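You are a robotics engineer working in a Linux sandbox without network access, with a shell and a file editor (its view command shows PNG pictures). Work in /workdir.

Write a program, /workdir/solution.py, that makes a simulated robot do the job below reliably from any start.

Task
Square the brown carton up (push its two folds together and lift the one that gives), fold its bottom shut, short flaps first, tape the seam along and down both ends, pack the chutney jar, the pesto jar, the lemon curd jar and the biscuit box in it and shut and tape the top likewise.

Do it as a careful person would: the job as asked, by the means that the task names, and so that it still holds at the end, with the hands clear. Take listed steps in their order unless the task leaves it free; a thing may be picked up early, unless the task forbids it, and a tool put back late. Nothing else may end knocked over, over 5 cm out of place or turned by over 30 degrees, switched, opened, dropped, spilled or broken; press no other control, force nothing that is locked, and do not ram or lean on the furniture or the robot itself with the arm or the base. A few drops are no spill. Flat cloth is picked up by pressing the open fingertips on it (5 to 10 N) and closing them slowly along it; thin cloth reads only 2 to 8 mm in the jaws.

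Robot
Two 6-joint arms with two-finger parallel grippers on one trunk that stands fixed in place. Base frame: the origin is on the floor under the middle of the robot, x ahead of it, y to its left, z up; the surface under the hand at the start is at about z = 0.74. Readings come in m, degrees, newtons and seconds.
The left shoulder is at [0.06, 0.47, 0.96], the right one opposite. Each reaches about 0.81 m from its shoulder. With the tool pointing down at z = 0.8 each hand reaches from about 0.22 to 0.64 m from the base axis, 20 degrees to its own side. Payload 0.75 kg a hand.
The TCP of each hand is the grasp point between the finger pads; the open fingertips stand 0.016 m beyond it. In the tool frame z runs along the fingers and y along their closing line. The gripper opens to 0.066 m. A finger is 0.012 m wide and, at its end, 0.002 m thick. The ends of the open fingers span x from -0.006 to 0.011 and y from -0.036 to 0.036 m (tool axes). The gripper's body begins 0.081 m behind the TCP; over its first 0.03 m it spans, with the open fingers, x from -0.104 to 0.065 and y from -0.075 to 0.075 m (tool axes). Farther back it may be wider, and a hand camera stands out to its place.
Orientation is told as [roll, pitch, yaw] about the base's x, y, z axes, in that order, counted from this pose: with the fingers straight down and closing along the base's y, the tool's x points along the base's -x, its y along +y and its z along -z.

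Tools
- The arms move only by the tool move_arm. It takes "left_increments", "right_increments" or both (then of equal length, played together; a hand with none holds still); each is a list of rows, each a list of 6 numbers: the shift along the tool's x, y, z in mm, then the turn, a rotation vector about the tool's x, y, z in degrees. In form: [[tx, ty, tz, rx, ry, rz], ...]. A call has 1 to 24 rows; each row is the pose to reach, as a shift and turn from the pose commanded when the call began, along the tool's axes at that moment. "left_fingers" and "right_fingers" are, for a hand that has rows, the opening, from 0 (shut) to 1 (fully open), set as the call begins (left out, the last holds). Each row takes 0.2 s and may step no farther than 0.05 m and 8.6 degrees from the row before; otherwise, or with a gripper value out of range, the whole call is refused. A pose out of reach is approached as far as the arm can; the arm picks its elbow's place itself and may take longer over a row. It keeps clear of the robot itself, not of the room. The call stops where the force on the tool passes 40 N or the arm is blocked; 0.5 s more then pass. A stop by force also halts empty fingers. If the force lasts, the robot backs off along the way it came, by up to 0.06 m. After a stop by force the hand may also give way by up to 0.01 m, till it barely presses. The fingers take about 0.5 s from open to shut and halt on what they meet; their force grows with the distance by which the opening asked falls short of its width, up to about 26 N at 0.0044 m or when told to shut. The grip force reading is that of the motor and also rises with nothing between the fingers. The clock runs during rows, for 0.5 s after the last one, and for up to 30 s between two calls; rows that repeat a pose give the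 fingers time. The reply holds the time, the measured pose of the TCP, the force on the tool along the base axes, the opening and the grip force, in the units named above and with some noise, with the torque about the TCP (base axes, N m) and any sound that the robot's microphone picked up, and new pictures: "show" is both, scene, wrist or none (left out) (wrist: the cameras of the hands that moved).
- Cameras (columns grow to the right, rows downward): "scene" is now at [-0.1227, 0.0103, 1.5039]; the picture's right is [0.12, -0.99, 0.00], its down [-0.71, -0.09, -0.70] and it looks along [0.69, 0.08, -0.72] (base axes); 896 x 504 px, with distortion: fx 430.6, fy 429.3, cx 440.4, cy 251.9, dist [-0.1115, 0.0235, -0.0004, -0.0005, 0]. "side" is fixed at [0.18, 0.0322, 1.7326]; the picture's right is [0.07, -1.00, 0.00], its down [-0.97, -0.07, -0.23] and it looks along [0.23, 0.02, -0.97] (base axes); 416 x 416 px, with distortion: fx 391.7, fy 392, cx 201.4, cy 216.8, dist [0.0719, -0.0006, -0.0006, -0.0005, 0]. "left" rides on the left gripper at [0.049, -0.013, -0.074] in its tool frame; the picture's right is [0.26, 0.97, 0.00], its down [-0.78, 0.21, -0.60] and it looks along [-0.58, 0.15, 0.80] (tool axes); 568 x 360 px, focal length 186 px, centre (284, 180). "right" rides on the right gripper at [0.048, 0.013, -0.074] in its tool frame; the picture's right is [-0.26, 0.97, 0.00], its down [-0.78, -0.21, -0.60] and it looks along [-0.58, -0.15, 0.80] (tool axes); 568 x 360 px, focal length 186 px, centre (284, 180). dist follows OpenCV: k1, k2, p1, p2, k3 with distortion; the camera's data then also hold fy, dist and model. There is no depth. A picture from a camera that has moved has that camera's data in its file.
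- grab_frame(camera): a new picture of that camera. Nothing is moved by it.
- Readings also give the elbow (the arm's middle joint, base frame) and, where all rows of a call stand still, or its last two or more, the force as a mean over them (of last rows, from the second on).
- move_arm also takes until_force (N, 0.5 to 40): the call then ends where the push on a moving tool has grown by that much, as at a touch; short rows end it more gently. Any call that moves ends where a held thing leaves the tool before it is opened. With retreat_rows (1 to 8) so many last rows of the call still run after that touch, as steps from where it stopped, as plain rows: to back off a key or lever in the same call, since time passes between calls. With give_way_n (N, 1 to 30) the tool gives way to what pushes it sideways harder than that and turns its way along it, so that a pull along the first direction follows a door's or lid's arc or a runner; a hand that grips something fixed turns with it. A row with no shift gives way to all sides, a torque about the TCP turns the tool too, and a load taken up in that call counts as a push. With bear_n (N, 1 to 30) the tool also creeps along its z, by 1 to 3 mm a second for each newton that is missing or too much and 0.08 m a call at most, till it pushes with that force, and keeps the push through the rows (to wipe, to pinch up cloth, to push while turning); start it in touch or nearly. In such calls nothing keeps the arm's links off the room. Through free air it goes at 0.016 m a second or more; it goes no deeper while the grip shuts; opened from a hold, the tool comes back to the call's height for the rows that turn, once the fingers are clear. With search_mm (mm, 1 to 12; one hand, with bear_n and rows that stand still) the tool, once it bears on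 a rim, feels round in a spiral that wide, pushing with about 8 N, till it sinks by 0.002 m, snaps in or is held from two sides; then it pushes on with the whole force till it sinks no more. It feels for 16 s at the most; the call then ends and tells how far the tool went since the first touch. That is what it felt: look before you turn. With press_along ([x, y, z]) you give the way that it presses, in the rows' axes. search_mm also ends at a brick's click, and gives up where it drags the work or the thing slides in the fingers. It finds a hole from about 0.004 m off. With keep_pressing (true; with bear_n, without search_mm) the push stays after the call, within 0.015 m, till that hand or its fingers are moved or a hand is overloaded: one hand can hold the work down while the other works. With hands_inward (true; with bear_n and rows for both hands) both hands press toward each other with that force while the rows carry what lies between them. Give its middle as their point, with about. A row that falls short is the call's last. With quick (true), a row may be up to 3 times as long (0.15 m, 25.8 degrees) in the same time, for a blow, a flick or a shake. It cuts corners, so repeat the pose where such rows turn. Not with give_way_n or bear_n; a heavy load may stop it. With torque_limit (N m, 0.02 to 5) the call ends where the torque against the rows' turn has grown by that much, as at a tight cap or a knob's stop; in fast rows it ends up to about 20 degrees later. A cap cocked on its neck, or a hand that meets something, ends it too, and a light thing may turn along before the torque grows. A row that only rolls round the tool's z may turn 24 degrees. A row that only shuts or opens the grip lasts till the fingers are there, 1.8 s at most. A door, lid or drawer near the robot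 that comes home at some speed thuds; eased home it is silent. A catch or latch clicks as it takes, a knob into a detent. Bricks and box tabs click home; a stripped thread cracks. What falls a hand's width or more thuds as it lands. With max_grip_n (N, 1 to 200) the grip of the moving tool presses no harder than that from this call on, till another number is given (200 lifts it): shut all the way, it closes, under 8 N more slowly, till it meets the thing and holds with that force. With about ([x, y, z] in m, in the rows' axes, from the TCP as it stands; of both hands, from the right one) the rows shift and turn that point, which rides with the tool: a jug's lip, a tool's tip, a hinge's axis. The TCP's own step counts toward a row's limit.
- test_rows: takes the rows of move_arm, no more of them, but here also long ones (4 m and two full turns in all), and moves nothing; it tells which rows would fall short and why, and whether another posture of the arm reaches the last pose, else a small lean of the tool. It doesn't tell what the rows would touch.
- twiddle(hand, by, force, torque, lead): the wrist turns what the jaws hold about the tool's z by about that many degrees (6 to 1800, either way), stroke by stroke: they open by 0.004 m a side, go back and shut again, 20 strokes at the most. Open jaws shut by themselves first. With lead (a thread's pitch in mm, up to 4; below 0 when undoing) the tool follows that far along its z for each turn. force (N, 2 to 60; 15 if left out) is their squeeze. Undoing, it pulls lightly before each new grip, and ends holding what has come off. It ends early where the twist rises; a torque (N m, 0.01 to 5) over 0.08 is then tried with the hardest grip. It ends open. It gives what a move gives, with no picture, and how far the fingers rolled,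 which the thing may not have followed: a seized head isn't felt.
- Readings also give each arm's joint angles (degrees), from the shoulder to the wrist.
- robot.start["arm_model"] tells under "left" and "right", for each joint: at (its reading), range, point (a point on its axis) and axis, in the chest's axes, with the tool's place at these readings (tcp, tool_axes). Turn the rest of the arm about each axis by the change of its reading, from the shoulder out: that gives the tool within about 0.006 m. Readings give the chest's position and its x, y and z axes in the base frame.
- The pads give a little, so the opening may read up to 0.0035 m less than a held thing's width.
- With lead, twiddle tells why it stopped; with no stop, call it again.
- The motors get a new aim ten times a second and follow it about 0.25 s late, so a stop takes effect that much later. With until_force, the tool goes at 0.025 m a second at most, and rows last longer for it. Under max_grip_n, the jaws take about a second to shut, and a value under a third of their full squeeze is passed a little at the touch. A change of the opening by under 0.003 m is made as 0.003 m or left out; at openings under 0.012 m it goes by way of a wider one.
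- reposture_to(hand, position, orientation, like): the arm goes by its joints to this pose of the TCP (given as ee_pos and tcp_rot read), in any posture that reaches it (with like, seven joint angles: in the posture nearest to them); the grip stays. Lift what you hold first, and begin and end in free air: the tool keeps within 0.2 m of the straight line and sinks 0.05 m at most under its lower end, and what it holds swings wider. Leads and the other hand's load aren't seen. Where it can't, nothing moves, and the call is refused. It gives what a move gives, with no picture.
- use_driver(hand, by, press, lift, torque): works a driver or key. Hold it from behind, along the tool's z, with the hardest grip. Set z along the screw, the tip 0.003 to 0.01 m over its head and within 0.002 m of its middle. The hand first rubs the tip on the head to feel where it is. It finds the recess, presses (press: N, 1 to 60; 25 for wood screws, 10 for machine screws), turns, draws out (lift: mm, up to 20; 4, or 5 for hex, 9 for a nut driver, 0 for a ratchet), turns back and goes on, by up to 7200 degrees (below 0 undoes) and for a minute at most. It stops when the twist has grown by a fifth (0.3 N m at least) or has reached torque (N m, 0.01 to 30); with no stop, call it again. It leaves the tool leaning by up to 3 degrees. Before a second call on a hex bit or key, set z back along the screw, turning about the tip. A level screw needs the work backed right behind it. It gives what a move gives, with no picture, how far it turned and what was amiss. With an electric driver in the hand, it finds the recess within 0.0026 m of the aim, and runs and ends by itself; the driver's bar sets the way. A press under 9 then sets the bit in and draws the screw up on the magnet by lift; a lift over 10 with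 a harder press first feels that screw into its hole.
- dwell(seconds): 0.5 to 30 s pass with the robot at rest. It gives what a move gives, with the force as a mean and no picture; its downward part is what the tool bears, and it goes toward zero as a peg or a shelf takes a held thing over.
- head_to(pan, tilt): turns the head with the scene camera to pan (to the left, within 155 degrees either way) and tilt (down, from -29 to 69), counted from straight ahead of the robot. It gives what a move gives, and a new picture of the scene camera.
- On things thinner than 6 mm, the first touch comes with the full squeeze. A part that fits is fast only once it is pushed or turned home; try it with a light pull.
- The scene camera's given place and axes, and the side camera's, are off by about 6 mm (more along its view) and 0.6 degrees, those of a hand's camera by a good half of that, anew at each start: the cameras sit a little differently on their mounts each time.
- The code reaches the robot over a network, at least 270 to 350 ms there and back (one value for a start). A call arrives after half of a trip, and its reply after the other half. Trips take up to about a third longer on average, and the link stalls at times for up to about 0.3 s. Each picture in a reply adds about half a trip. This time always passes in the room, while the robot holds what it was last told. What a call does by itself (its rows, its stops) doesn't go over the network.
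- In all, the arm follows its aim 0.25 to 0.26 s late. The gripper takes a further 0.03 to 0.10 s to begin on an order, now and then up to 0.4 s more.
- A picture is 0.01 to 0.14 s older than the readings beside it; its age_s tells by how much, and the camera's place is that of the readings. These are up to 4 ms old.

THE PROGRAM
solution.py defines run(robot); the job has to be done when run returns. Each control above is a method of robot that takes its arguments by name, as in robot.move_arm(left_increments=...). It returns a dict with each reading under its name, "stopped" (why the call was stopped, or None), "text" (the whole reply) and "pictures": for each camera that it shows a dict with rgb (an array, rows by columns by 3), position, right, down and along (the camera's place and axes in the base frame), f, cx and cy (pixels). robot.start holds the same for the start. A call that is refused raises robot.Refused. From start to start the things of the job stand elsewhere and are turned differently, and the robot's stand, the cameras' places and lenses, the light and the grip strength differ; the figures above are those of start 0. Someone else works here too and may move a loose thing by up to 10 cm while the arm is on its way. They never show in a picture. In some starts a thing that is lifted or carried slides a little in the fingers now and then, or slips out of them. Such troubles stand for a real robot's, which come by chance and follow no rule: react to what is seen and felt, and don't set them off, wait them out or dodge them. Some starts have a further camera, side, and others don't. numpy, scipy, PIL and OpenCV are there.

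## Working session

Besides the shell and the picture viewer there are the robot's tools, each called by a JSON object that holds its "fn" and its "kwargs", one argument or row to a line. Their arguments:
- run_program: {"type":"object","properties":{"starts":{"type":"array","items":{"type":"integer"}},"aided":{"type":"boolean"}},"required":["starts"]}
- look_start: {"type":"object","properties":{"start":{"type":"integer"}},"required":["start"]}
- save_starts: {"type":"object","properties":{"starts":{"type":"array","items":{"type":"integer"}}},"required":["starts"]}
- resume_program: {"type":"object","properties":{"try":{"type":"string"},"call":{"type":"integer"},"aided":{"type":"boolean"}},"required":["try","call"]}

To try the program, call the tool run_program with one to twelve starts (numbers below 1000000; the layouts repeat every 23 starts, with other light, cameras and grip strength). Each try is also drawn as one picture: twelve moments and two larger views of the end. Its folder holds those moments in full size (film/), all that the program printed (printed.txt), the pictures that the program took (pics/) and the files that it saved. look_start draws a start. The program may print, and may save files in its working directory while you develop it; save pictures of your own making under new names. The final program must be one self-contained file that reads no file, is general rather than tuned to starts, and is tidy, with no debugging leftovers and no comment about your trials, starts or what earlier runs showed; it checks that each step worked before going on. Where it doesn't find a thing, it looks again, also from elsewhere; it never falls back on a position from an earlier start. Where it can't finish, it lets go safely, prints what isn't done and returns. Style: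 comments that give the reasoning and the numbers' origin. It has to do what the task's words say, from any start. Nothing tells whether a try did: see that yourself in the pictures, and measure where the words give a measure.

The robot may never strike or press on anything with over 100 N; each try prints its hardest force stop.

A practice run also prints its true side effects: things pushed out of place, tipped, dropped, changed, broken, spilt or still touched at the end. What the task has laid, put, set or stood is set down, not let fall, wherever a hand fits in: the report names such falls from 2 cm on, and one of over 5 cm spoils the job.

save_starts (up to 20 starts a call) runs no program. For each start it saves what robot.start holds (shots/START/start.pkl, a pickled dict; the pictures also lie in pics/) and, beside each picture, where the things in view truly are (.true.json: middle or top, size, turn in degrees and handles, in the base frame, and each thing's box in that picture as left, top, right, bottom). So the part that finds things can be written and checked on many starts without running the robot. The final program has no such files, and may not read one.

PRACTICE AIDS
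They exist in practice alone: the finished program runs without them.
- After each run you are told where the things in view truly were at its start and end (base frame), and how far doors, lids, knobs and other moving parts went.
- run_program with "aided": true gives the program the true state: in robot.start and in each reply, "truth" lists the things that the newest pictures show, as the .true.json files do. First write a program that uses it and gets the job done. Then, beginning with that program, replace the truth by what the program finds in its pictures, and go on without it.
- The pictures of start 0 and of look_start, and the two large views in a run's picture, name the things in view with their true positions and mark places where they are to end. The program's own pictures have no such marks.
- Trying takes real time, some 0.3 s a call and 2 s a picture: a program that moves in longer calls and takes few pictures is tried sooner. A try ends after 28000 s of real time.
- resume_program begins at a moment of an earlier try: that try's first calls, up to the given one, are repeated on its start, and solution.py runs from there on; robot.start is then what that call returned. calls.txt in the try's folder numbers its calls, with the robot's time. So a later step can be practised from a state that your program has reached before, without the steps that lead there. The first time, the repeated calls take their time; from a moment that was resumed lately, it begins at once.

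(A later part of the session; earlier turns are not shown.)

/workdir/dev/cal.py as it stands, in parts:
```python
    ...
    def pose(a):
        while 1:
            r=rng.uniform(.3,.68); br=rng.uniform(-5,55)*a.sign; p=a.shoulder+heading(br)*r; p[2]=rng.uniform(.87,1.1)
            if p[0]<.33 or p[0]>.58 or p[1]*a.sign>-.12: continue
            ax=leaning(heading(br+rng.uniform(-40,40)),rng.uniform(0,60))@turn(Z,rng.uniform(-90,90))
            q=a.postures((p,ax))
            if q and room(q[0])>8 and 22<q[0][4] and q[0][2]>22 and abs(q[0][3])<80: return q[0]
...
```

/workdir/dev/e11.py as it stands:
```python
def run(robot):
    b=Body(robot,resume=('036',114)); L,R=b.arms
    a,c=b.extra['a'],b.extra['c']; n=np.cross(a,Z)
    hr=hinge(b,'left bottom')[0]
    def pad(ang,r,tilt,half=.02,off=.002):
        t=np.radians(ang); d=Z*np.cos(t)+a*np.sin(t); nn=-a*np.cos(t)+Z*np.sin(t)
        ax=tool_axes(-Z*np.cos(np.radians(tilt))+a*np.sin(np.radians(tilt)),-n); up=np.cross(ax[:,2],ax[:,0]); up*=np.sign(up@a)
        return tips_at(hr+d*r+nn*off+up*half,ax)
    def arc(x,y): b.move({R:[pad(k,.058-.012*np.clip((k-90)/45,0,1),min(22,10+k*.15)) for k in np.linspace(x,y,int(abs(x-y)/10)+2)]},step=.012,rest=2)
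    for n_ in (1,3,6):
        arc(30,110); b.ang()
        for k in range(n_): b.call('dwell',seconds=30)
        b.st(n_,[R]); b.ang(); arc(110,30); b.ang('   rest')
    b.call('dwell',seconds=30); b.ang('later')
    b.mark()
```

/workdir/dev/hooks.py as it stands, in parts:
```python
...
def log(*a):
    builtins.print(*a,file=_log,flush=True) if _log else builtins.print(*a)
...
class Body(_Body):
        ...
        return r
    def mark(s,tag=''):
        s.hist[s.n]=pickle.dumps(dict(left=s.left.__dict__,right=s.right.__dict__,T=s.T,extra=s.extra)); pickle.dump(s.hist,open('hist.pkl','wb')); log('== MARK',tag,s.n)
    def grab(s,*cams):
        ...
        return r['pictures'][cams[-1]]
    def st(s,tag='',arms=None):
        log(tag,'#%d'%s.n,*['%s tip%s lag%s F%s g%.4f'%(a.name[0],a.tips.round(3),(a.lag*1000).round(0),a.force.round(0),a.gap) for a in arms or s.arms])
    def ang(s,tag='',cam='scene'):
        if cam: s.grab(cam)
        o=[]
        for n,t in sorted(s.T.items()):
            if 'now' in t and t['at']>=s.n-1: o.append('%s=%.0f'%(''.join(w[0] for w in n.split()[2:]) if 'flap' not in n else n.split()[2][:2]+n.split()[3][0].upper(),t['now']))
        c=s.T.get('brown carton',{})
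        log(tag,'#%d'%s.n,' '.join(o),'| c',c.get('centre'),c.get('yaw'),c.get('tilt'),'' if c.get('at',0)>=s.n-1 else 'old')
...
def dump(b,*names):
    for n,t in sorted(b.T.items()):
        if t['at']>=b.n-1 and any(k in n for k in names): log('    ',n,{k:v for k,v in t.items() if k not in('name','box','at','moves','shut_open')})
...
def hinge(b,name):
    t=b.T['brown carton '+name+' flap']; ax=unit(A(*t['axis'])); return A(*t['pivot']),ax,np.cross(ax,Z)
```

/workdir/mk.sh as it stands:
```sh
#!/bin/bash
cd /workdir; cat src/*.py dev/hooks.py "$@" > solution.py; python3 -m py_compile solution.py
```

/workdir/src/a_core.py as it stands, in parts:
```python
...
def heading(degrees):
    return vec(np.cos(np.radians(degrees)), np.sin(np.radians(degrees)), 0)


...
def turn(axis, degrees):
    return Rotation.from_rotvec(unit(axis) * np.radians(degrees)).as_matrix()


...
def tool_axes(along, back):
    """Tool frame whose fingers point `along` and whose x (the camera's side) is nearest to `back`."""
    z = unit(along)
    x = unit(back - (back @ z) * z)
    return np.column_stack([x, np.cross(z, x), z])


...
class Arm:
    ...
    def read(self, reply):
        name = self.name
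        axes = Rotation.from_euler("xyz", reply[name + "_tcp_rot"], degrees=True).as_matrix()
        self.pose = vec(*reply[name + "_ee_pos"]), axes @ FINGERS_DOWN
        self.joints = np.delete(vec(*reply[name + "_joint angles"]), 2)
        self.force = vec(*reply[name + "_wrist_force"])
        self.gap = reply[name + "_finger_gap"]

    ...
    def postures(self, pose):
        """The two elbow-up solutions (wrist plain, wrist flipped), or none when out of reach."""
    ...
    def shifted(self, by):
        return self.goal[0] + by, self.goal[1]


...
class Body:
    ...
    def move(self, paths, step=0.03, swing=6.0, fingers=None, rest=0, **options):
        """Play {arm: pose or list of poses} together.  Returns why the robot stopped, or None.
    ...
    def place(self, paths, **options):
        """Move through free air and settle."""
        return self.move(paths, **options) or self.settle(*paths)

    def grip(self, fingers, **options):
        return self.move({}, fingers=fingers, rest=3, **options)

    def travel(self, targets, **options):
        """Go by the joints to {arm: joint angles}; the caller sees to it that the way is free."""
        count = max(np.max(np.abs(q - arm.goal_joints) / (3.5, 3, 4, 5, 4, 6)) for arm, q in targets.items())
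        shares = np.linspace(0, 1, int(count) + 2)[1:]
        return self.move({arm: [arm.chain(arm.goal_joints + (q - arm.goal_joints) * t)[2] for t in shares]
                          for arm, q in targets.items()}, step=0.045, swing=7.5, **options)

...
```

```bash
cd /workdir && python3 - <<'E'
s=open('dev/hooks.py').read()
s=s.replace("""    def mark(s,tag=''):
        s.hist[s.n]=pickle.dumps(dict(left=s.left.__dict__,right=s.right.__dict__,T=s.T,extra=s.extra)); pickle.dump(s.hist,open('hist.pkl','wb')); log('== MARK',tag,s.n)""",
"""    def mark(s,tag=None):
        s.hist[s.n]=pickle.dumps(dict(left=s.left.__dict__,right=s.right.__dict__,T=s.T,extra=s.extra)); pickle.dump(s.hist,open('hist.pkl','wb'))
        if tag: log('== MARK',tag,s.n)""")
s=s.replace("    def st(s,tag='',arms=None):\n","    def st(s,tag='',arms=None):\n        s.mark()\n")
s=s.replace("        o=[]\n        for n,t in sorted(s.T.items()):\n            if 'now' in t and t['at']>=s.n-1:","        o=[]; s.mark()\n        for n,t in sorted(s.T.items()):\n            if 'now' in t and t['at']>=s.n-1 and (abs(t['now'])>2.5 or 'flap' not in n) and n[13:] not in('back wall','right wall'):")
open('dev/hooks.py','w').write(s)
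s=open('dev/e11.py').read()
s=s.replace("('036',114)","('036',112)").replace("    for n_ in (1,3,6):","    arc(110,30)\n    for n_ in (1,3,6):")
open('dev/e11.py','w').write(s)
E
./mk.sh dev/e11.py
```

```text
(no output)
```

{"fn": "resume_program", "kwargs": {
  "try": "036_start0",
  "call": 112,
  "aided": true
}}

```text
start 0: the program ran to its end; ended at 533 s after 28 calls; force stops 0; side effects: carton right bottom is still touched; picture: runs/038_start0/film.png
truly, at the start (base frame, m): brown carton middle [0.358, 0.006, 0.742], turned -72.0 degrees; chutney jar middle [0.684, 0.192, 0.778], turned 73.0 degrees; brown carton inside top [0.316, -0.008, 0.818], turned -72.0 degrees; pesto jar middle [0.605, 0.204, 0.778], turned 82.0 degrees; lemon curd jar middle [0.526, 0.217, 0.778], turned 91.0 degrees; biscuit box middle [0.447, 0.229, 0.774], turned 81.0 degrees; brown carton back bottom flap middle [0.319, -0.164, 0.751], turned to 0.0 degrees (shut 90.0, open 0.0); brown carton back wall middle [0.404, -0.137, 0.751], turned to 178.0 degrees (shut 90.0, open 0.0); brown carton front bottom flap middle [0.274, -0.021, 0.742], turned to 0.0 degrees (shut 90.0, open 0.0); brown carton left bottom flap middle [0.27, 0.004, 0.748], turned to 0.0 degrees (shut 90.0, open 0.0); brown carton left wall middle [0.351, 0.03, 0.748], turned to 2.0 degrees (shut 90.0, open 0.0); brown carton back top flap middle [0.488, -0.11, 0.751], turned to 0.0 degrees (shut 90.0, open 0.0); brown carton front top flap middle [0.443, 0.033, 0.742], turned to 0.0 degrees (shut 90.0, open 0.0); brown carton left top flap middle [0.432, 0.055, 0.748], turned to 0.0 degrees (shut 90.0, open 0.0); pantry tray middle [0.558, 0.212, 0.746], turned 81.0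 degrees
truly, at the end (base frame, m): brown carton middle [0.403, 0.019, 0.866], turned 138.0 degrees; chutney jar middle [0.684, 0.192, 0.778], turned 73.0 degrees; brown carton inside top [0.352, -0.038, 0.911], turned 138.0 degrees; pesto jar middle [0.605, 0.204, 0.778], turned 82.0 degrees; lemon curd jar middle [0.526, 0.217, 0.778], turned 91.0 degrees; biscuit box middle [0.447, 0.229, 0.774], turned 81.0 degrees; brown carton right bottom flap middle [0.274, 0.031, 0.951], turned to 1.0 degrees (shut 90.0, open 0.0); brown carton left bottom flap middle [0.401, -0.08, 0.93], turned to 64.5 degrees (shut 90.0, open 0.0); brown carton right wall middle [0.274, 0.032, 0.866], turned to 87.4 degrees (shut 90.0, open 0.0); brown carton front bottom flap middle [0.404, 0.02, 0.955], turned to -1.3 degrees (shut 90.0, open 0.0); brown carton back bottom flap middle [0.296, -0.092, 0.955], turned to -1.6 degrees (shut 90.0, open 0.0); brown carton left wall middle [0.426, -0.104, 0.866], turned to 87.4 degrees (shut 90.0, open 0.0); brown carton back wall middle [0.296, -0.091, 0.866], turned to 92.6 degrees (shut 90.0, open 0.0); brown carton right top flap middle [0.274, 0.032, 0.782], turned to 0.0 degrees (shut 90.0, open 0.0); brown carton front top flap middle [0.403, 0.019, 0.778], turned to 0.9 degrees (shut 90.0, open 0.0); brown carton back top flap middle [0.296, -0.091, 0.778], turned to 0.2 degrees (shut 90.0, open 0.0)
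truly, parts that move: brown carton back bottom flap turns from 90 (shut) to 0 (open) degrees: 0 at the start, -1.7 to 0 on the way, -1.6 at the end; brown carton back wall turns from 90 (shut) to 0 (open) degrees: 178 at the start, 92.5 to 178 on the way, 92.6 at the end; brown carton front bottom flap turns from 90 (shut) to 0 (open) degrees: 0 at the start, -1.5 to 0 on the way, -1.3 at the end; brown carton left bottom flap turns from 90 (shut) to 0 (open) degrees: 0 at the start, 0 to 108.1 on the way, 64.5 at the end; brown carton left wall turns from 90 (shut) to 0 (open) degrees: 2 at the start, 2 to 87.5 on the way, 87.4 at the end; brown carton back top flap turns from 90 (shut) to 0 (open) degrees: 0 at the start, -0.2 to 0.2 on the way, 0.2 at the end; brown carton front top flap turns from 90 (shut) to 0 (open) degrees: 0 at the start, 0 to 2.1 on the way, 0.9 at the end; brown carton left top flap turns from 90 (shut) to 0 (open) degrees: 0 at the start, 0 to 0 on the way, 0 at the end
```

```bash
cd /workdir && ./L
```

```text
/workdir/runs/038_start0/ 02:00
 #115 leB=90 lw=87 | c [0.404, 0.02, 0.866] 138.0 90 
1 #116 r tip[ 0.366 -0.042  0.925] lag[  9. -14. -20.] F[-0.  3. 16.] g0.0399
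 #117 leB=91 lw=87 | c [0.403, 0.02, 0.866] 138.0 90 
   rest #119 leB=59 lw=88 | c [0.403, 0.02, 0.866] 138.0 90 
 #121 leB=91 lw=87 | c [0.404, 0.021, 0.866] 138.0 90 
3 #124 r tip[ 0.366 -0.041  0.925] lag[  9. -15. -20.] F[-1.  2. 15.] g0.0399
 #125 leB=91 lw=87 | c [0.404, 0.021, 0.866] 138.0 90 
   rest #127 leB=59 lw=88 | c [0.403, 0.02, 0.866] 138.0 90 
 #129 leB=102 lw=87 | c [0.403, 0.02, 0.866] 138.0 90 
6 #135 r tip[ 0.367 -0.049  0.905] lag[ 8. -8. -1.] F[-1.  1.  2.] g0.0397
 #136 leB=108 lw=87 | c [0.403, 0.019, 0.866] 138.0 90 
   rest #138 leB=64 lw=87 | c [0.403, 0.019, 0.866] 138.0 90 
later #140 leB=64 lw=87 | c [0.403, 0.019, 0.866] 138.0 90 
```

```bash
cd /workdir
cat > dev/e12.py <<'E'
def about(pose,h,axis,deg):
    Rm=turn(axis,deg); return h+Rm@(pose[0]-h),Rm@pose[1]
def run(robot):
    b=Body(robot,resume=('032',77)); L,R=b.arms
    hp,xp,ip=hinge(b,'front bottom'); hq,xq,iq=hinge(b,'back bottom'); log(hp,xp,ip,hq,xq,iq)
    a=heading(138); la=tool_axes(-Z-a*.35,a)
    b.travel({L:L.postures((hp+Z*.11+a*.02,la))[0]},fingers={L:.7})
    b.place({L:(hp+Z*.055,la)}); b.grip({L:0}); b.st('pinch'); b.ang()
    pl,pr=L.goal,R.goal; last=0
    for k in (15,30,50,0):
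        b.move({L:[about(pl,hp,np.cross(Z,ip),-t) for t in np.linspace(last,k,5)],R:[about(pr,hq,np.cross(Z,iq),-t) for t in np.linspace(last,k,5)]},swing=4,rest=2); last=k
        b.st(k); b.ang()
    b.grip({L:.6}); b.ang('open')
    p0=L.shifted(ip*.02+Z*.015); b.place({L:p0}); b.st('pad',[L])
    for k in (10,20,30,45):
        t=np.radians(k); b.move({L:(p0[0]+.056*(ip*np.sin(t)+Z*(np.cos(t)-1)),p0[1])},step=.01,rest=2); b.st(k,[L]); b.ang()
    b.move({L:p0},step=.01,rest=2); b.ang('back')
E
./mk.sh dev/e12.py
```

```text
(no output)
```

{"fn": "resume_program", "kwargs": {
  "try": "032_start0",
  "call": 77,
  "aided": true
}}

```text
start 0: the program crashed; ended at 124 s after 9 calls; force stops 0; side effects: carton back bottom is still touched; carton front bottom is still touched; picture: runs/039_start0/film.png
truly, at the start (base frame, m): brown carton middle [0.358, 0.006, 0.742], turned -72.0 degrees; chutney jar middle [0.684, 0.192, 0.778], turned 73.0 degrees; brown carton inside top [0.316, -0.008, 0.818], turned -72.0 degrees; pesto jar middle [0.605, 0.204, 0.778], turned 82.0 degrees; lemon curd jar middle [0.526, 0.217, 0.778], turned 91.0 degrees; biscuit box middle [0.447, 0.229, 0.774], turned 81.0 degrees; brown carton back bottom flap middle [0.319, -0.164, 0.751], turned to 0.0 degrees (shut 90.0, open 0.0); brown carton back wall middle [0.404, -0.137, 0.751], turned to 178.0 degrees (shut 90.0, open 0.0); brown carton front bottom flap middle [0.274, -0.021, 0.742], turned to 0.0 degrees (shut 90.0, open 0.0); brown carton left bottom flap middle [0.27, 0.004, 0.748], turned to 0.0 degrees (shut 90.0, open 0.0); brown carton left wall middle [0.351, 0.03, 0.748], turned to 2.0 degrees (shut 90.0, open 0.0); brown carton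 back top flap middle [0.488, -0.11, 0.751], turned to 0.0 degrees (shut 90.0, open 0.0); brown carton front top flap middle [0.443, 0.033, 0.742], turned to 0.0 degrees (shut 90.0, open 0.0); brown carton left top flap middle [0.432, 0.055, 0.748], turned to 0.0 degrees (shut 90.0, open 0.0); pantry tray middle [0.558, 0.212, 0.746], turned 81.0 degrees
truly, at the end (base frame, m): brown carton middle [0.403, 0.014, 0.868], turned 136.0 degrees; chutney jar middle [0.684, 0.192, 0.778], turned 73.0 degrees; brown carton inside top [0.35, -0.042, 0.912], turned 136.0 degrees; pesto jar middle [0.605, 0.204, 0.778], turned 82.0 degrees; lemon curd jar middle [0.526, 0.217, 0.778], turned 91.0 degrees; biscuit box middle [0.447, 0.229, 0.774], turned 81.0 degrees; brown carton front bottom flap middle [0.414, 0.025, 0.953], turned to -24.5 degrees (shut 90.0, open 0.0); brown carton back bottom flap middle [0.275, -0.101, 0.951], turned to -28.2 degrees (shut 90.0, open 0.0); brown carton back wall middle [0.288, -0.088, 0.867], turned to 95.2 degrees (shut 90.0, open 0.0); brown carton left bottom flap middle [0.419, -0.108, 0.952], turned to 0.0 degrees (shut 90.0, open 0.0); brown carton right bottom flap middle [0.272, 0.033, 0.953], turned to 0.0 degrees (shut 90.0, open 0.0); brown carton left wall middle [0.419, -0.107, 0.867], turned to 84.8 degrees (shut 90.0, open 0.0); brown carton right wall middle [0.271, 0.034, 0.868], turned to 84.8 degrees (shut 90.0, open 0.0); brown carton front top flap middle [0.403, 0.014, 0.779], turned to 1.0 degrees (shut 90.0, open 0.0); brown carton back top flap middle [0.288, -0.087, 0.778], turned to 0.5 degrees (shut 90.0, open 0.0); brown carton left top flap middle [0.419, -0.106, 0.782], turned to 0.0 degrees (shut 90.0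, open 0.0)
truly, parts that move: brown carton back bottom flap turns from 90 (shut) to 0 (open) degrees: 0 at the start, -28.2 to 0 on the way, -28.2 at the end; brown carton back wall turns from 90 (shut) to 0 (open) degrees: 178 at the start, 94.1 to 178 on the way, 95.2 at the end; brown carton front bottom flap turns from 90 (shut) to 0 (open) degrees: 0 at the start, -24.5 to 1.2 on the way, -24.5 at the end; brown carton left bottom flap turns from 90 (shut) to 0 (open) degrees: 0 at the start, 0 to 0 on the way, 0 at the end; brown carton left wall turns from 90 (shut) to 0 (open) degrees: 2 at the start, 2 to 85.9 on the way, 84.8 at the end; brown carton back top flap turns from 90 (shut) to 0 (open) degrees: 0 at the start, -0.2 to 0.5 on the way, 0.5 at the end; brown carton front top flap turns from 90 (shut) to 0 (open) degrees: 0 at the start, 0 to 1.4 on the way, 1 at the end; brown carton left top flap turns from 90 (shut) to 0 (open) degrees: 0 at the start, 0 to 0 on the way, 0 at the end
Traceback (most recent call last):
  File "solution.py", line 357, in run
    b.move({L:[about(pl,hp,np.cross(Z,ip),-t) for t in np.linspace(last,k,5)],R:[about(pr,hq,np.cross(Z,iq),-t) for t in np.linspace(last,k,5)]},swing=4,rest=2); last=k
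    ~~~~~~^^^^^^^^^^^^^^^^^^^^^^^^^^^^^^^^^^^^^^^^^^^^^^^^^^^^^^^^^^^^^^^^^^^^^^^^^^^^^^^^^^^^^^^^^^^^^^^^^^^^^^^^^^^^^^^^^^^^^^^^^^^^^^^^^^^^^^^^^^^^^^^^^^^^^^
  File "solution.py", line 227, in move
    rows[arm] += [arm.aim(pose) for pose in between(arm.goal, end, max(1, int(np.ceil(count - 1e-6))))]
                  ~~~~~~~^^^^^^
  File "solution.py", line 142, in aim
    raise Failed(f"the {self.name} arm cannot reach {np.round(pose[0], 3)}")
<run_path>.Failed: the right arm cannot reach [ 0.279 -0.144  0.951]
```

```bash
cd /workdir && ./L; python3 dev/mont.py last scene 0.8 4 300,100,720,440 1:9
```

```text
/workdir/runs/039_start0/ 02:04
[0.406 0.014 0.917] [ 0.7413 -0.6712  0.    ] [-0.6712 -0.7413  0.    ] [ 0.292 -0.089  0.917] [-0.7413  0.6712  0.    ] [ 0.6712  0.7413 -0.    ]
pinch #81 l tip[0.408 0.008 0.956] lag[2. 2. 1.] F[-5.  5. -1.] g0.0027 r tip[ 0.31  -0.111  0.962] lag[-2. -0. -2.] F[1. 1. 6.] g0.0025
 #82 lw=84 | c [0.407, 0.014, 0.866] 138.0 90 
15 #83 l tip[0.41  0.013 0.958] lag[ 7.  5. -2.] F[  6. -12.   1.] g0.0027 r tip[ 0.301 -0.121  0.959] lag[ 0.  1. -2.] F[8. 8. 0.] g0.0027
 #84 baB=-14 frB=-13 lw=86 | c [0.404, 0.014, 0.869] 136.0 91 
30 #85 l tip[0.415 0.019 0.954] lag[ 8.  6. -3.] F[-1. -3.  3.] g0.0032 r tip[ 0.294 -0.127  0.953] lag[ 0.  0. -2.] F[5. 8. 1.] g0.0027
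 #86 baB=-28 frB=-24 lw=85 | c [0.403, 0.014, 0.868] 136.0 90 
/workdir/runs/039_start0 3 (1008, 272)
```

View /workdir/v/m.png

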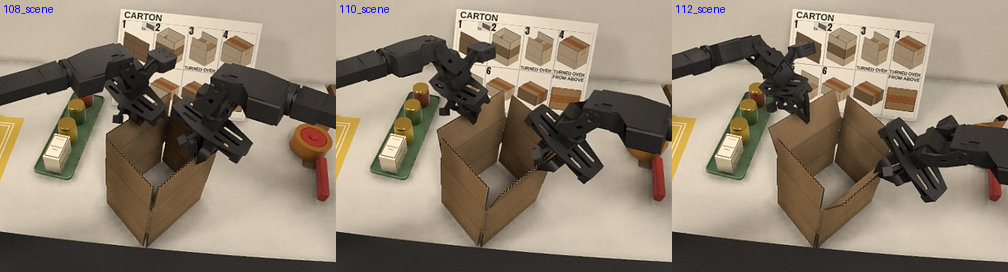

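```bash
cd /workdir && cat src/a_core.py
```

```text
import warnings

import cv2
import numpy as np
from scipy import ndimage, optimize
from scipy.spatial.transform import Rotation

warnings.filterwarnings("ignore", message="Gimbal lock")


class Failed(Exception):
    """A step did not work and cannot be repeated to any purpose."""


# ----------------------------------------------------------------------------
# Geometry.  A pose is a pair (position, rotation matrix) in the base frame.
# ----------------------------------------------------------------------------
X, Y, Z = np.eye(3)
FINGERS_DOWN = np.diag([-1.0, 1.0, -1.0])


def vec(*parts):
    return np.array(parts, float)


def unit(v):
    return np.asarray(v, float) / np.linalg.norm(v)


def flat(v):
    return np.asarray(v, float) * (1, 1, 0)


def heading(degrees):
    return vec(np.cos(np.radians(degrees)), np.sin(np.radians(degrees)), 0)


def bearing(v):
    return float(np.degrees(np.arctan2(v[1], v[0])))


def wrap(degrees, period=360):
    return (degrees + period / 2) % period - period / 2


def turn(axis, degrees):
    return Rotation.from_rotvec(unit(axis) * np.radians(degrees)).as_matrix()


def rotvec(matrix):
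    return np.degrees(Rotation.from_matrix(matrix).as_rotvec())


def tool_axes(along, back):
    """Tool frame whose fingers point `along` and whose x (the camera's side) is nearest to `back`."""
    z = unit(along)
    x = unit(back - (back @ z) * z)
    return np.column_stack([x, np.cross(z, x), z])


def leaning(toward, tilt):
    """Fingers `tilt` degrees up from straight down toward a level direction, camera below."""
    s, c = np.sin(np.radians(tilt)), np.cos(np.radians(tilt))
    return tool_axes(toward * s - Z * c, -toward * c - Z * s)


TIP = 0.016  # the fingertips stand this far beyond the TCP


def tips_at(point, axes):
    return point - axes[:, 2] * TIP, axes


# ----------------------------------------------------------------------------
# The arms.  Link lengths and joint ranges are those of robot.start["arm_model"].
# ----------------------------------------------------------------------------
UPPER_ARM = vec(0.05955, 0, 0.3)
FOREARM, HAND = 0.3, 0.1998
RANGES = np.array([[-175, 175], [-104, 70], [2, 178], [-175, 175], [-105, 126], [-175, 175]], float)
STIFFNESS = vec(84, 265, 240, 64, 120, 20)  # N m / rad, from the force readings while pressing


class Arm:
    """Kinematics of one arm, and the command that brings its soft joints to a wanted pose."""

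    def __init__(self, name):
        self.name = name
        self.sign = 1 if name == "right" else -1
        self.shoulder = vec(0.06, -0.47 * self.sign, 0.96)

    def read(self, reply):
        name = self.name
        axes = Rotation.from_euler("xyz", reply[name + "_tcp_rot"], degrees=True).as_matrix()
        self.pose = vec(*reply[name + "_ee_pos"]), axes @ FINGERS_DOWN
        self.joints = np.delete(vec(*reply[name + "_joint angles"]), 2)
        self.force = vec(*reply[name + "_wrist_force"])
        self.gap = reply[name + "_finger_gap"]

    def take_stock(self):
        """After a stop the robot's command is the measured pose."""
        self.goal = self.sent = self.pose
        self.goal_joints = self.joints
        self.lean = np.zeros(6)
        self.trim = np.zeros(6)
        self.push = np.zeros(3)

    def chain(self, q):
        """Elbow, wrist and tool pose at these joint angles."""
        axes = turn(Z, self.sign * q[0]) @ turn(Y, q[1])
        elbow = self.shoulder + axes @ UPPER_ARM
        axes = axes @ turn(Y, q[2] - 90)
        wrist = elbow + axes[:, 0] * FOREARM
        axes = axes @ turn(X, self.sign * q[3]) @ turn(Y, q[4]) @ turn(X, self.sign * q[5])
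        return elbow, wrist, (wrist + axes[:, 0] * HAND, axes[:, ::-1] * (-1, 1, 1))

    def postures(self, pose):
        """The two elbow-up solutions (wrist plain, wrist flipped), or none when out of reach."""
        position, axes = pose
        wrist = position - axes[:, 2] * HAND - self.shoulder
        upper, span, out = np.linalg.norm(UPPER_ARM), np.linalg.norm(wrist), np.hypot(*wrist[:2])
        cosine = (upper ** 2 + span ** 2 - FOREARM ** 2) / (2 * upper * span)
        if abs(cosine) > 1:
            return []
        rise = np.arctan2(wrist[2], out) + np.arccos(cosine)
        slope = np.degrees(np.arctan2(wrist[2] - upper * np.sin(rise), out - upper * np.cos(rise)))
        shoulder = 90 - np.degrees(rise + np.arctan2(UPPER_ARM[0], UPPER_ARM[2]))
        forearm = turn(Z, bearing(wrist)) @ turn(Y, -slope)
        a, b, c = Rotation.from_matrix(forearm.T @ (axes * (-1, 1, 1))[:, ::-1]).as_euler("XYX", degrees=True)
        arm = self.sign * bearing(wrist), shoulder, 90 - slope - shoulder
        return [vec(*arm, self.sign * a, b, self.sign * c),
                vec(*arm, wrap(self.sign * a + 180), -b, wrap(self.sign * c + 180))]

    def nearest(self, pose, q):
        """The posture that a continuous motion from q takes; rolls may run past their ranges."""
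        found = [q + wrap(p - q) for p in self.postures(pose)]
        return min(found, key=lambda p: np.abs(p - q).sum()) if found else None

    def aim(self, pose, fade=True):
        """Make `pose` the goal and return the command for it: goal plus sag plus friction lag."""
        q = self.nearest(pose, self.goal_joints)
        if q is None or room(q) < 0:
            raise Failed(f"the {self.name} arm cannot reach {np.round(pose[0], 3)}")
        self.lean = np.clip(self.lean + (q - self.goal_joints) / 0.2, -1, 1)
        if fade:  # a correction only holds near the place where it was measured
            self.trim = self.trim * np.exp(-np.linalg.norm(pose[0] - self.goal[0]) / 0.15)
        self.goal, self.goal_joints = pose, q
        # Fitted to the joint readings in free air: gravity pulls shoulder and elbow down, and a moving
        # joint trails by its friction, which in the shoulder grows with the hand's lever (degrees).
        lever = np.linalg.norm(flat(pose[0] - pose[1][:, 2] * HAND * 0.6 - self.shoulder))
        sag = vec(0, 2.75 * lever - 0.25, 0.5, 0, 0, 0)
        friction = vec(0.15, 1.8 * lever - 0.05, 0.53, 0.2, 0.22, 0.22)
        give = self.give(q, self.push) if self.push.any() else 0
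        return self.chain(np.clip(q - sag + self.lean * friction + self.trim + give, *RANGES.T))[2]

    def give(self, q, force):
        """By how many degrees the joints must be sent past q to press with this force at the fingertips."""
        tips = [pose[0] + pose[1][:, 2] * TIP for *_, pose in map(self.chain, [q, *(q + np.eye(6) * 0.1)])]
        return np.degrees((tips[1:] - tips[0]) @ force / np.radians(0.1) / STIFFNESS)

    @property
    def lag(self):
        """How far the tool has stayed behind its goal: about 2 mm in free air, more against a thing."""
        return self.goal[0] - self.pose[0]

    @property
    def tips(self):
        return self.pose[0] + self.pose[1][:, 2] * TIP

    def shifted(self, by):
        return self.goal[0] + by, self.goal[1]


def room(q):
    """Degrees left to the nearest joint limit."""
    return float(np.minimum(q - RANGES[:, 0], RANGES[:, 1] - q).min())


def between(start, end, count):
    swing = Rotation.from_matrix(start[1].T @ end[1]).as_rotvec()
    return [(start[0] + (end[0] - start[0]) * t, start[1] @ Rotation.from_rotvec(swing * t).as_matrix())
            for t in np.arange(1, count + 1) / count]


def increment(base, pose):
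    return [*map(float, base[1].T @ (pose[0] - base[0]) * 1000), *map(float, rotvec(base[1].T @ pose[1]))]


class Body:
    """Both arms, moved by poses in the base frame."""

    def __init__(self, robot):
        self.robot = robot
        self.left, self.right = self.arms = Arm("left"), Arm("right")
        for arm in self.arms:
            arm.read(robot.start)
            arm.take_stock()

    def call(self, name, **arguments):
        reply = getattr(self.robot, name)(**arguments)
        if "left_ee_pos" in reply:
            for arm in self.arms:
                arm.read(reply)
        return reply

    def reposture(self, arm, q):
        """Go to these joint angles by the robot's own planner, which also makes the command known."""
        arm.goal_joints, arm.lean, arm.trim = q, np.zeros(6), np.zeros(6)
        position, axes = arm.sent = arm.aim(arm.chain(q)[2])
        self.call("reposture_to", hand=arm.name, position=position.tolist(), like=np.insert(q, 2, 0).tolist(),
                  orientation=Rotation.from_matrix(axes @ FINGERS_DOWN).as_euler("xyz", degrees=True).tolist())

    def move(self, paths, step=0.03, swing=6.0, fingers=None, rest=0, **options):
        """Play {arm: pose or list of poses} together.  Returns why the robot stopped, or None.

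        step (m) and swing (degrees) limit a row of 0.2 s; rest adds rows that stand still.
        """
        fingers = fingers or {}
        paths = {arm: [path] if isinstance(path, tuple) else list(path) for arm, path in paths.items()}
        for arm in fingers:
            paths.setdefault(arm, [arm.goal])
        rows = {arm: [] for arm in paths}
        for i in range(max(map(len, paths.values()))):
            ends = {arm: path[min(i, len(path) - 1)] for arm, path in paths.items()}
            count = max(max(np.linalg.norm(end[0] - arm.goal[0]) / step,
                            np.linalg.norm(rotvec(arm.goal[1].T @ end[1])) / swing) for arm, end in ends.items())
            for arm, end in ends.items():
                rows[arm] += [arm.aim(pose) for pose in between(arm.goal, end, max(1, int(np.ceil(count - 1e-6))))]
        return self.send({arm: poses + poses[-1:] * rest for arm, poses in rows.items()}, fingers, **options)

    def send(self, rows, fingers=None, **options):
        for first in range(0, len(next(iter(rows.values()))), 24):
            arguments = dict(options)
            for arm, poses in rows.items():
                batch = poses[first:first + 24]
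                arguments[arm.name + "_increments"] = [increment(arm.sent, pose) for pose in batch]
                arm.sent = batch[-1]
                if fingers and arm in fingers and first == 0:
                    arguments[arm.name + "_fingers"] = float(fingers[arm])
            stopped = self.call("move_arm", **arguments)["stopped"]
            if stopped:
                for arm in rows:
                    arm.take_stock()
                return stopped
        return None

    def settle(self, *arms):
        """In free air: take out what the readings show to be left of the error."""
        rows = {}
        for arm in arms:
            error = arm.goal_joints - arm.nearest(arm.pose, arm.goal_joints)
            error[3:] *= abs(arm.goal_joints[4]) > 12  # a straight wrist's rolls are ill-defined
            lean = np.clip(arm.lean + error / 0.2, -1, 1)
            arm.lean, arm.trim = lean, np.clip(arm.trim + 0.8 * error, -2.5, 2.5)
            rows[arm] = [arm.aim(arm.goal)]
        return self.send(rows)

    def place(self, paths, **options):
        """Move through free air and settle."""
        return self.move(paths, **options) or self.settle(*paths)

    def grip(self, fingers, **options):
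        return self.move({}, fingers=fingers, rest=3, **options)

    def travel(self, targets, **options):
        """Go by the joints to {arm: joint angles}; the caller sees to it that the way is free."""
        count = max(np.max(np.abs(q - arm.goal_joints) / (3.5, 3, 4, 5, 4, 6)) for arm, q in targets.items())
        shares = np.linspace(0, 1, int(count) + 2)[1:]
        return self.move({arm: [arm.chain(arm.goal_joints + (q - arm.goal_joints) * t)[2] for t in shares]
                          for arm, q in targets.items()}, step=0.045, swing=7.5, **options)

    def feel(self, ways, reach, lag=0.004, step=0.004):
        """Advance {arm: direction} in steps till each arm trails by `lag`, so touches something.

        The force readings carry up to 15 N of friction, while the pose readings are steady.
        Returns the arms that touched within `reach`.
        """
        ways, touched = dict(ways), []
        for _ in range(int(np.ceil(reach / step))):
            stopped = self.move({arm: arm.shifted(way * step) for arm, way in ways.items()})
            for arm in [arm for arm, way in ways.items() if stopped or arm.lag @ way > lag]:
                touched.append(arm)
                del ways[arm]
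            if not ways:
                break
        return touched
```

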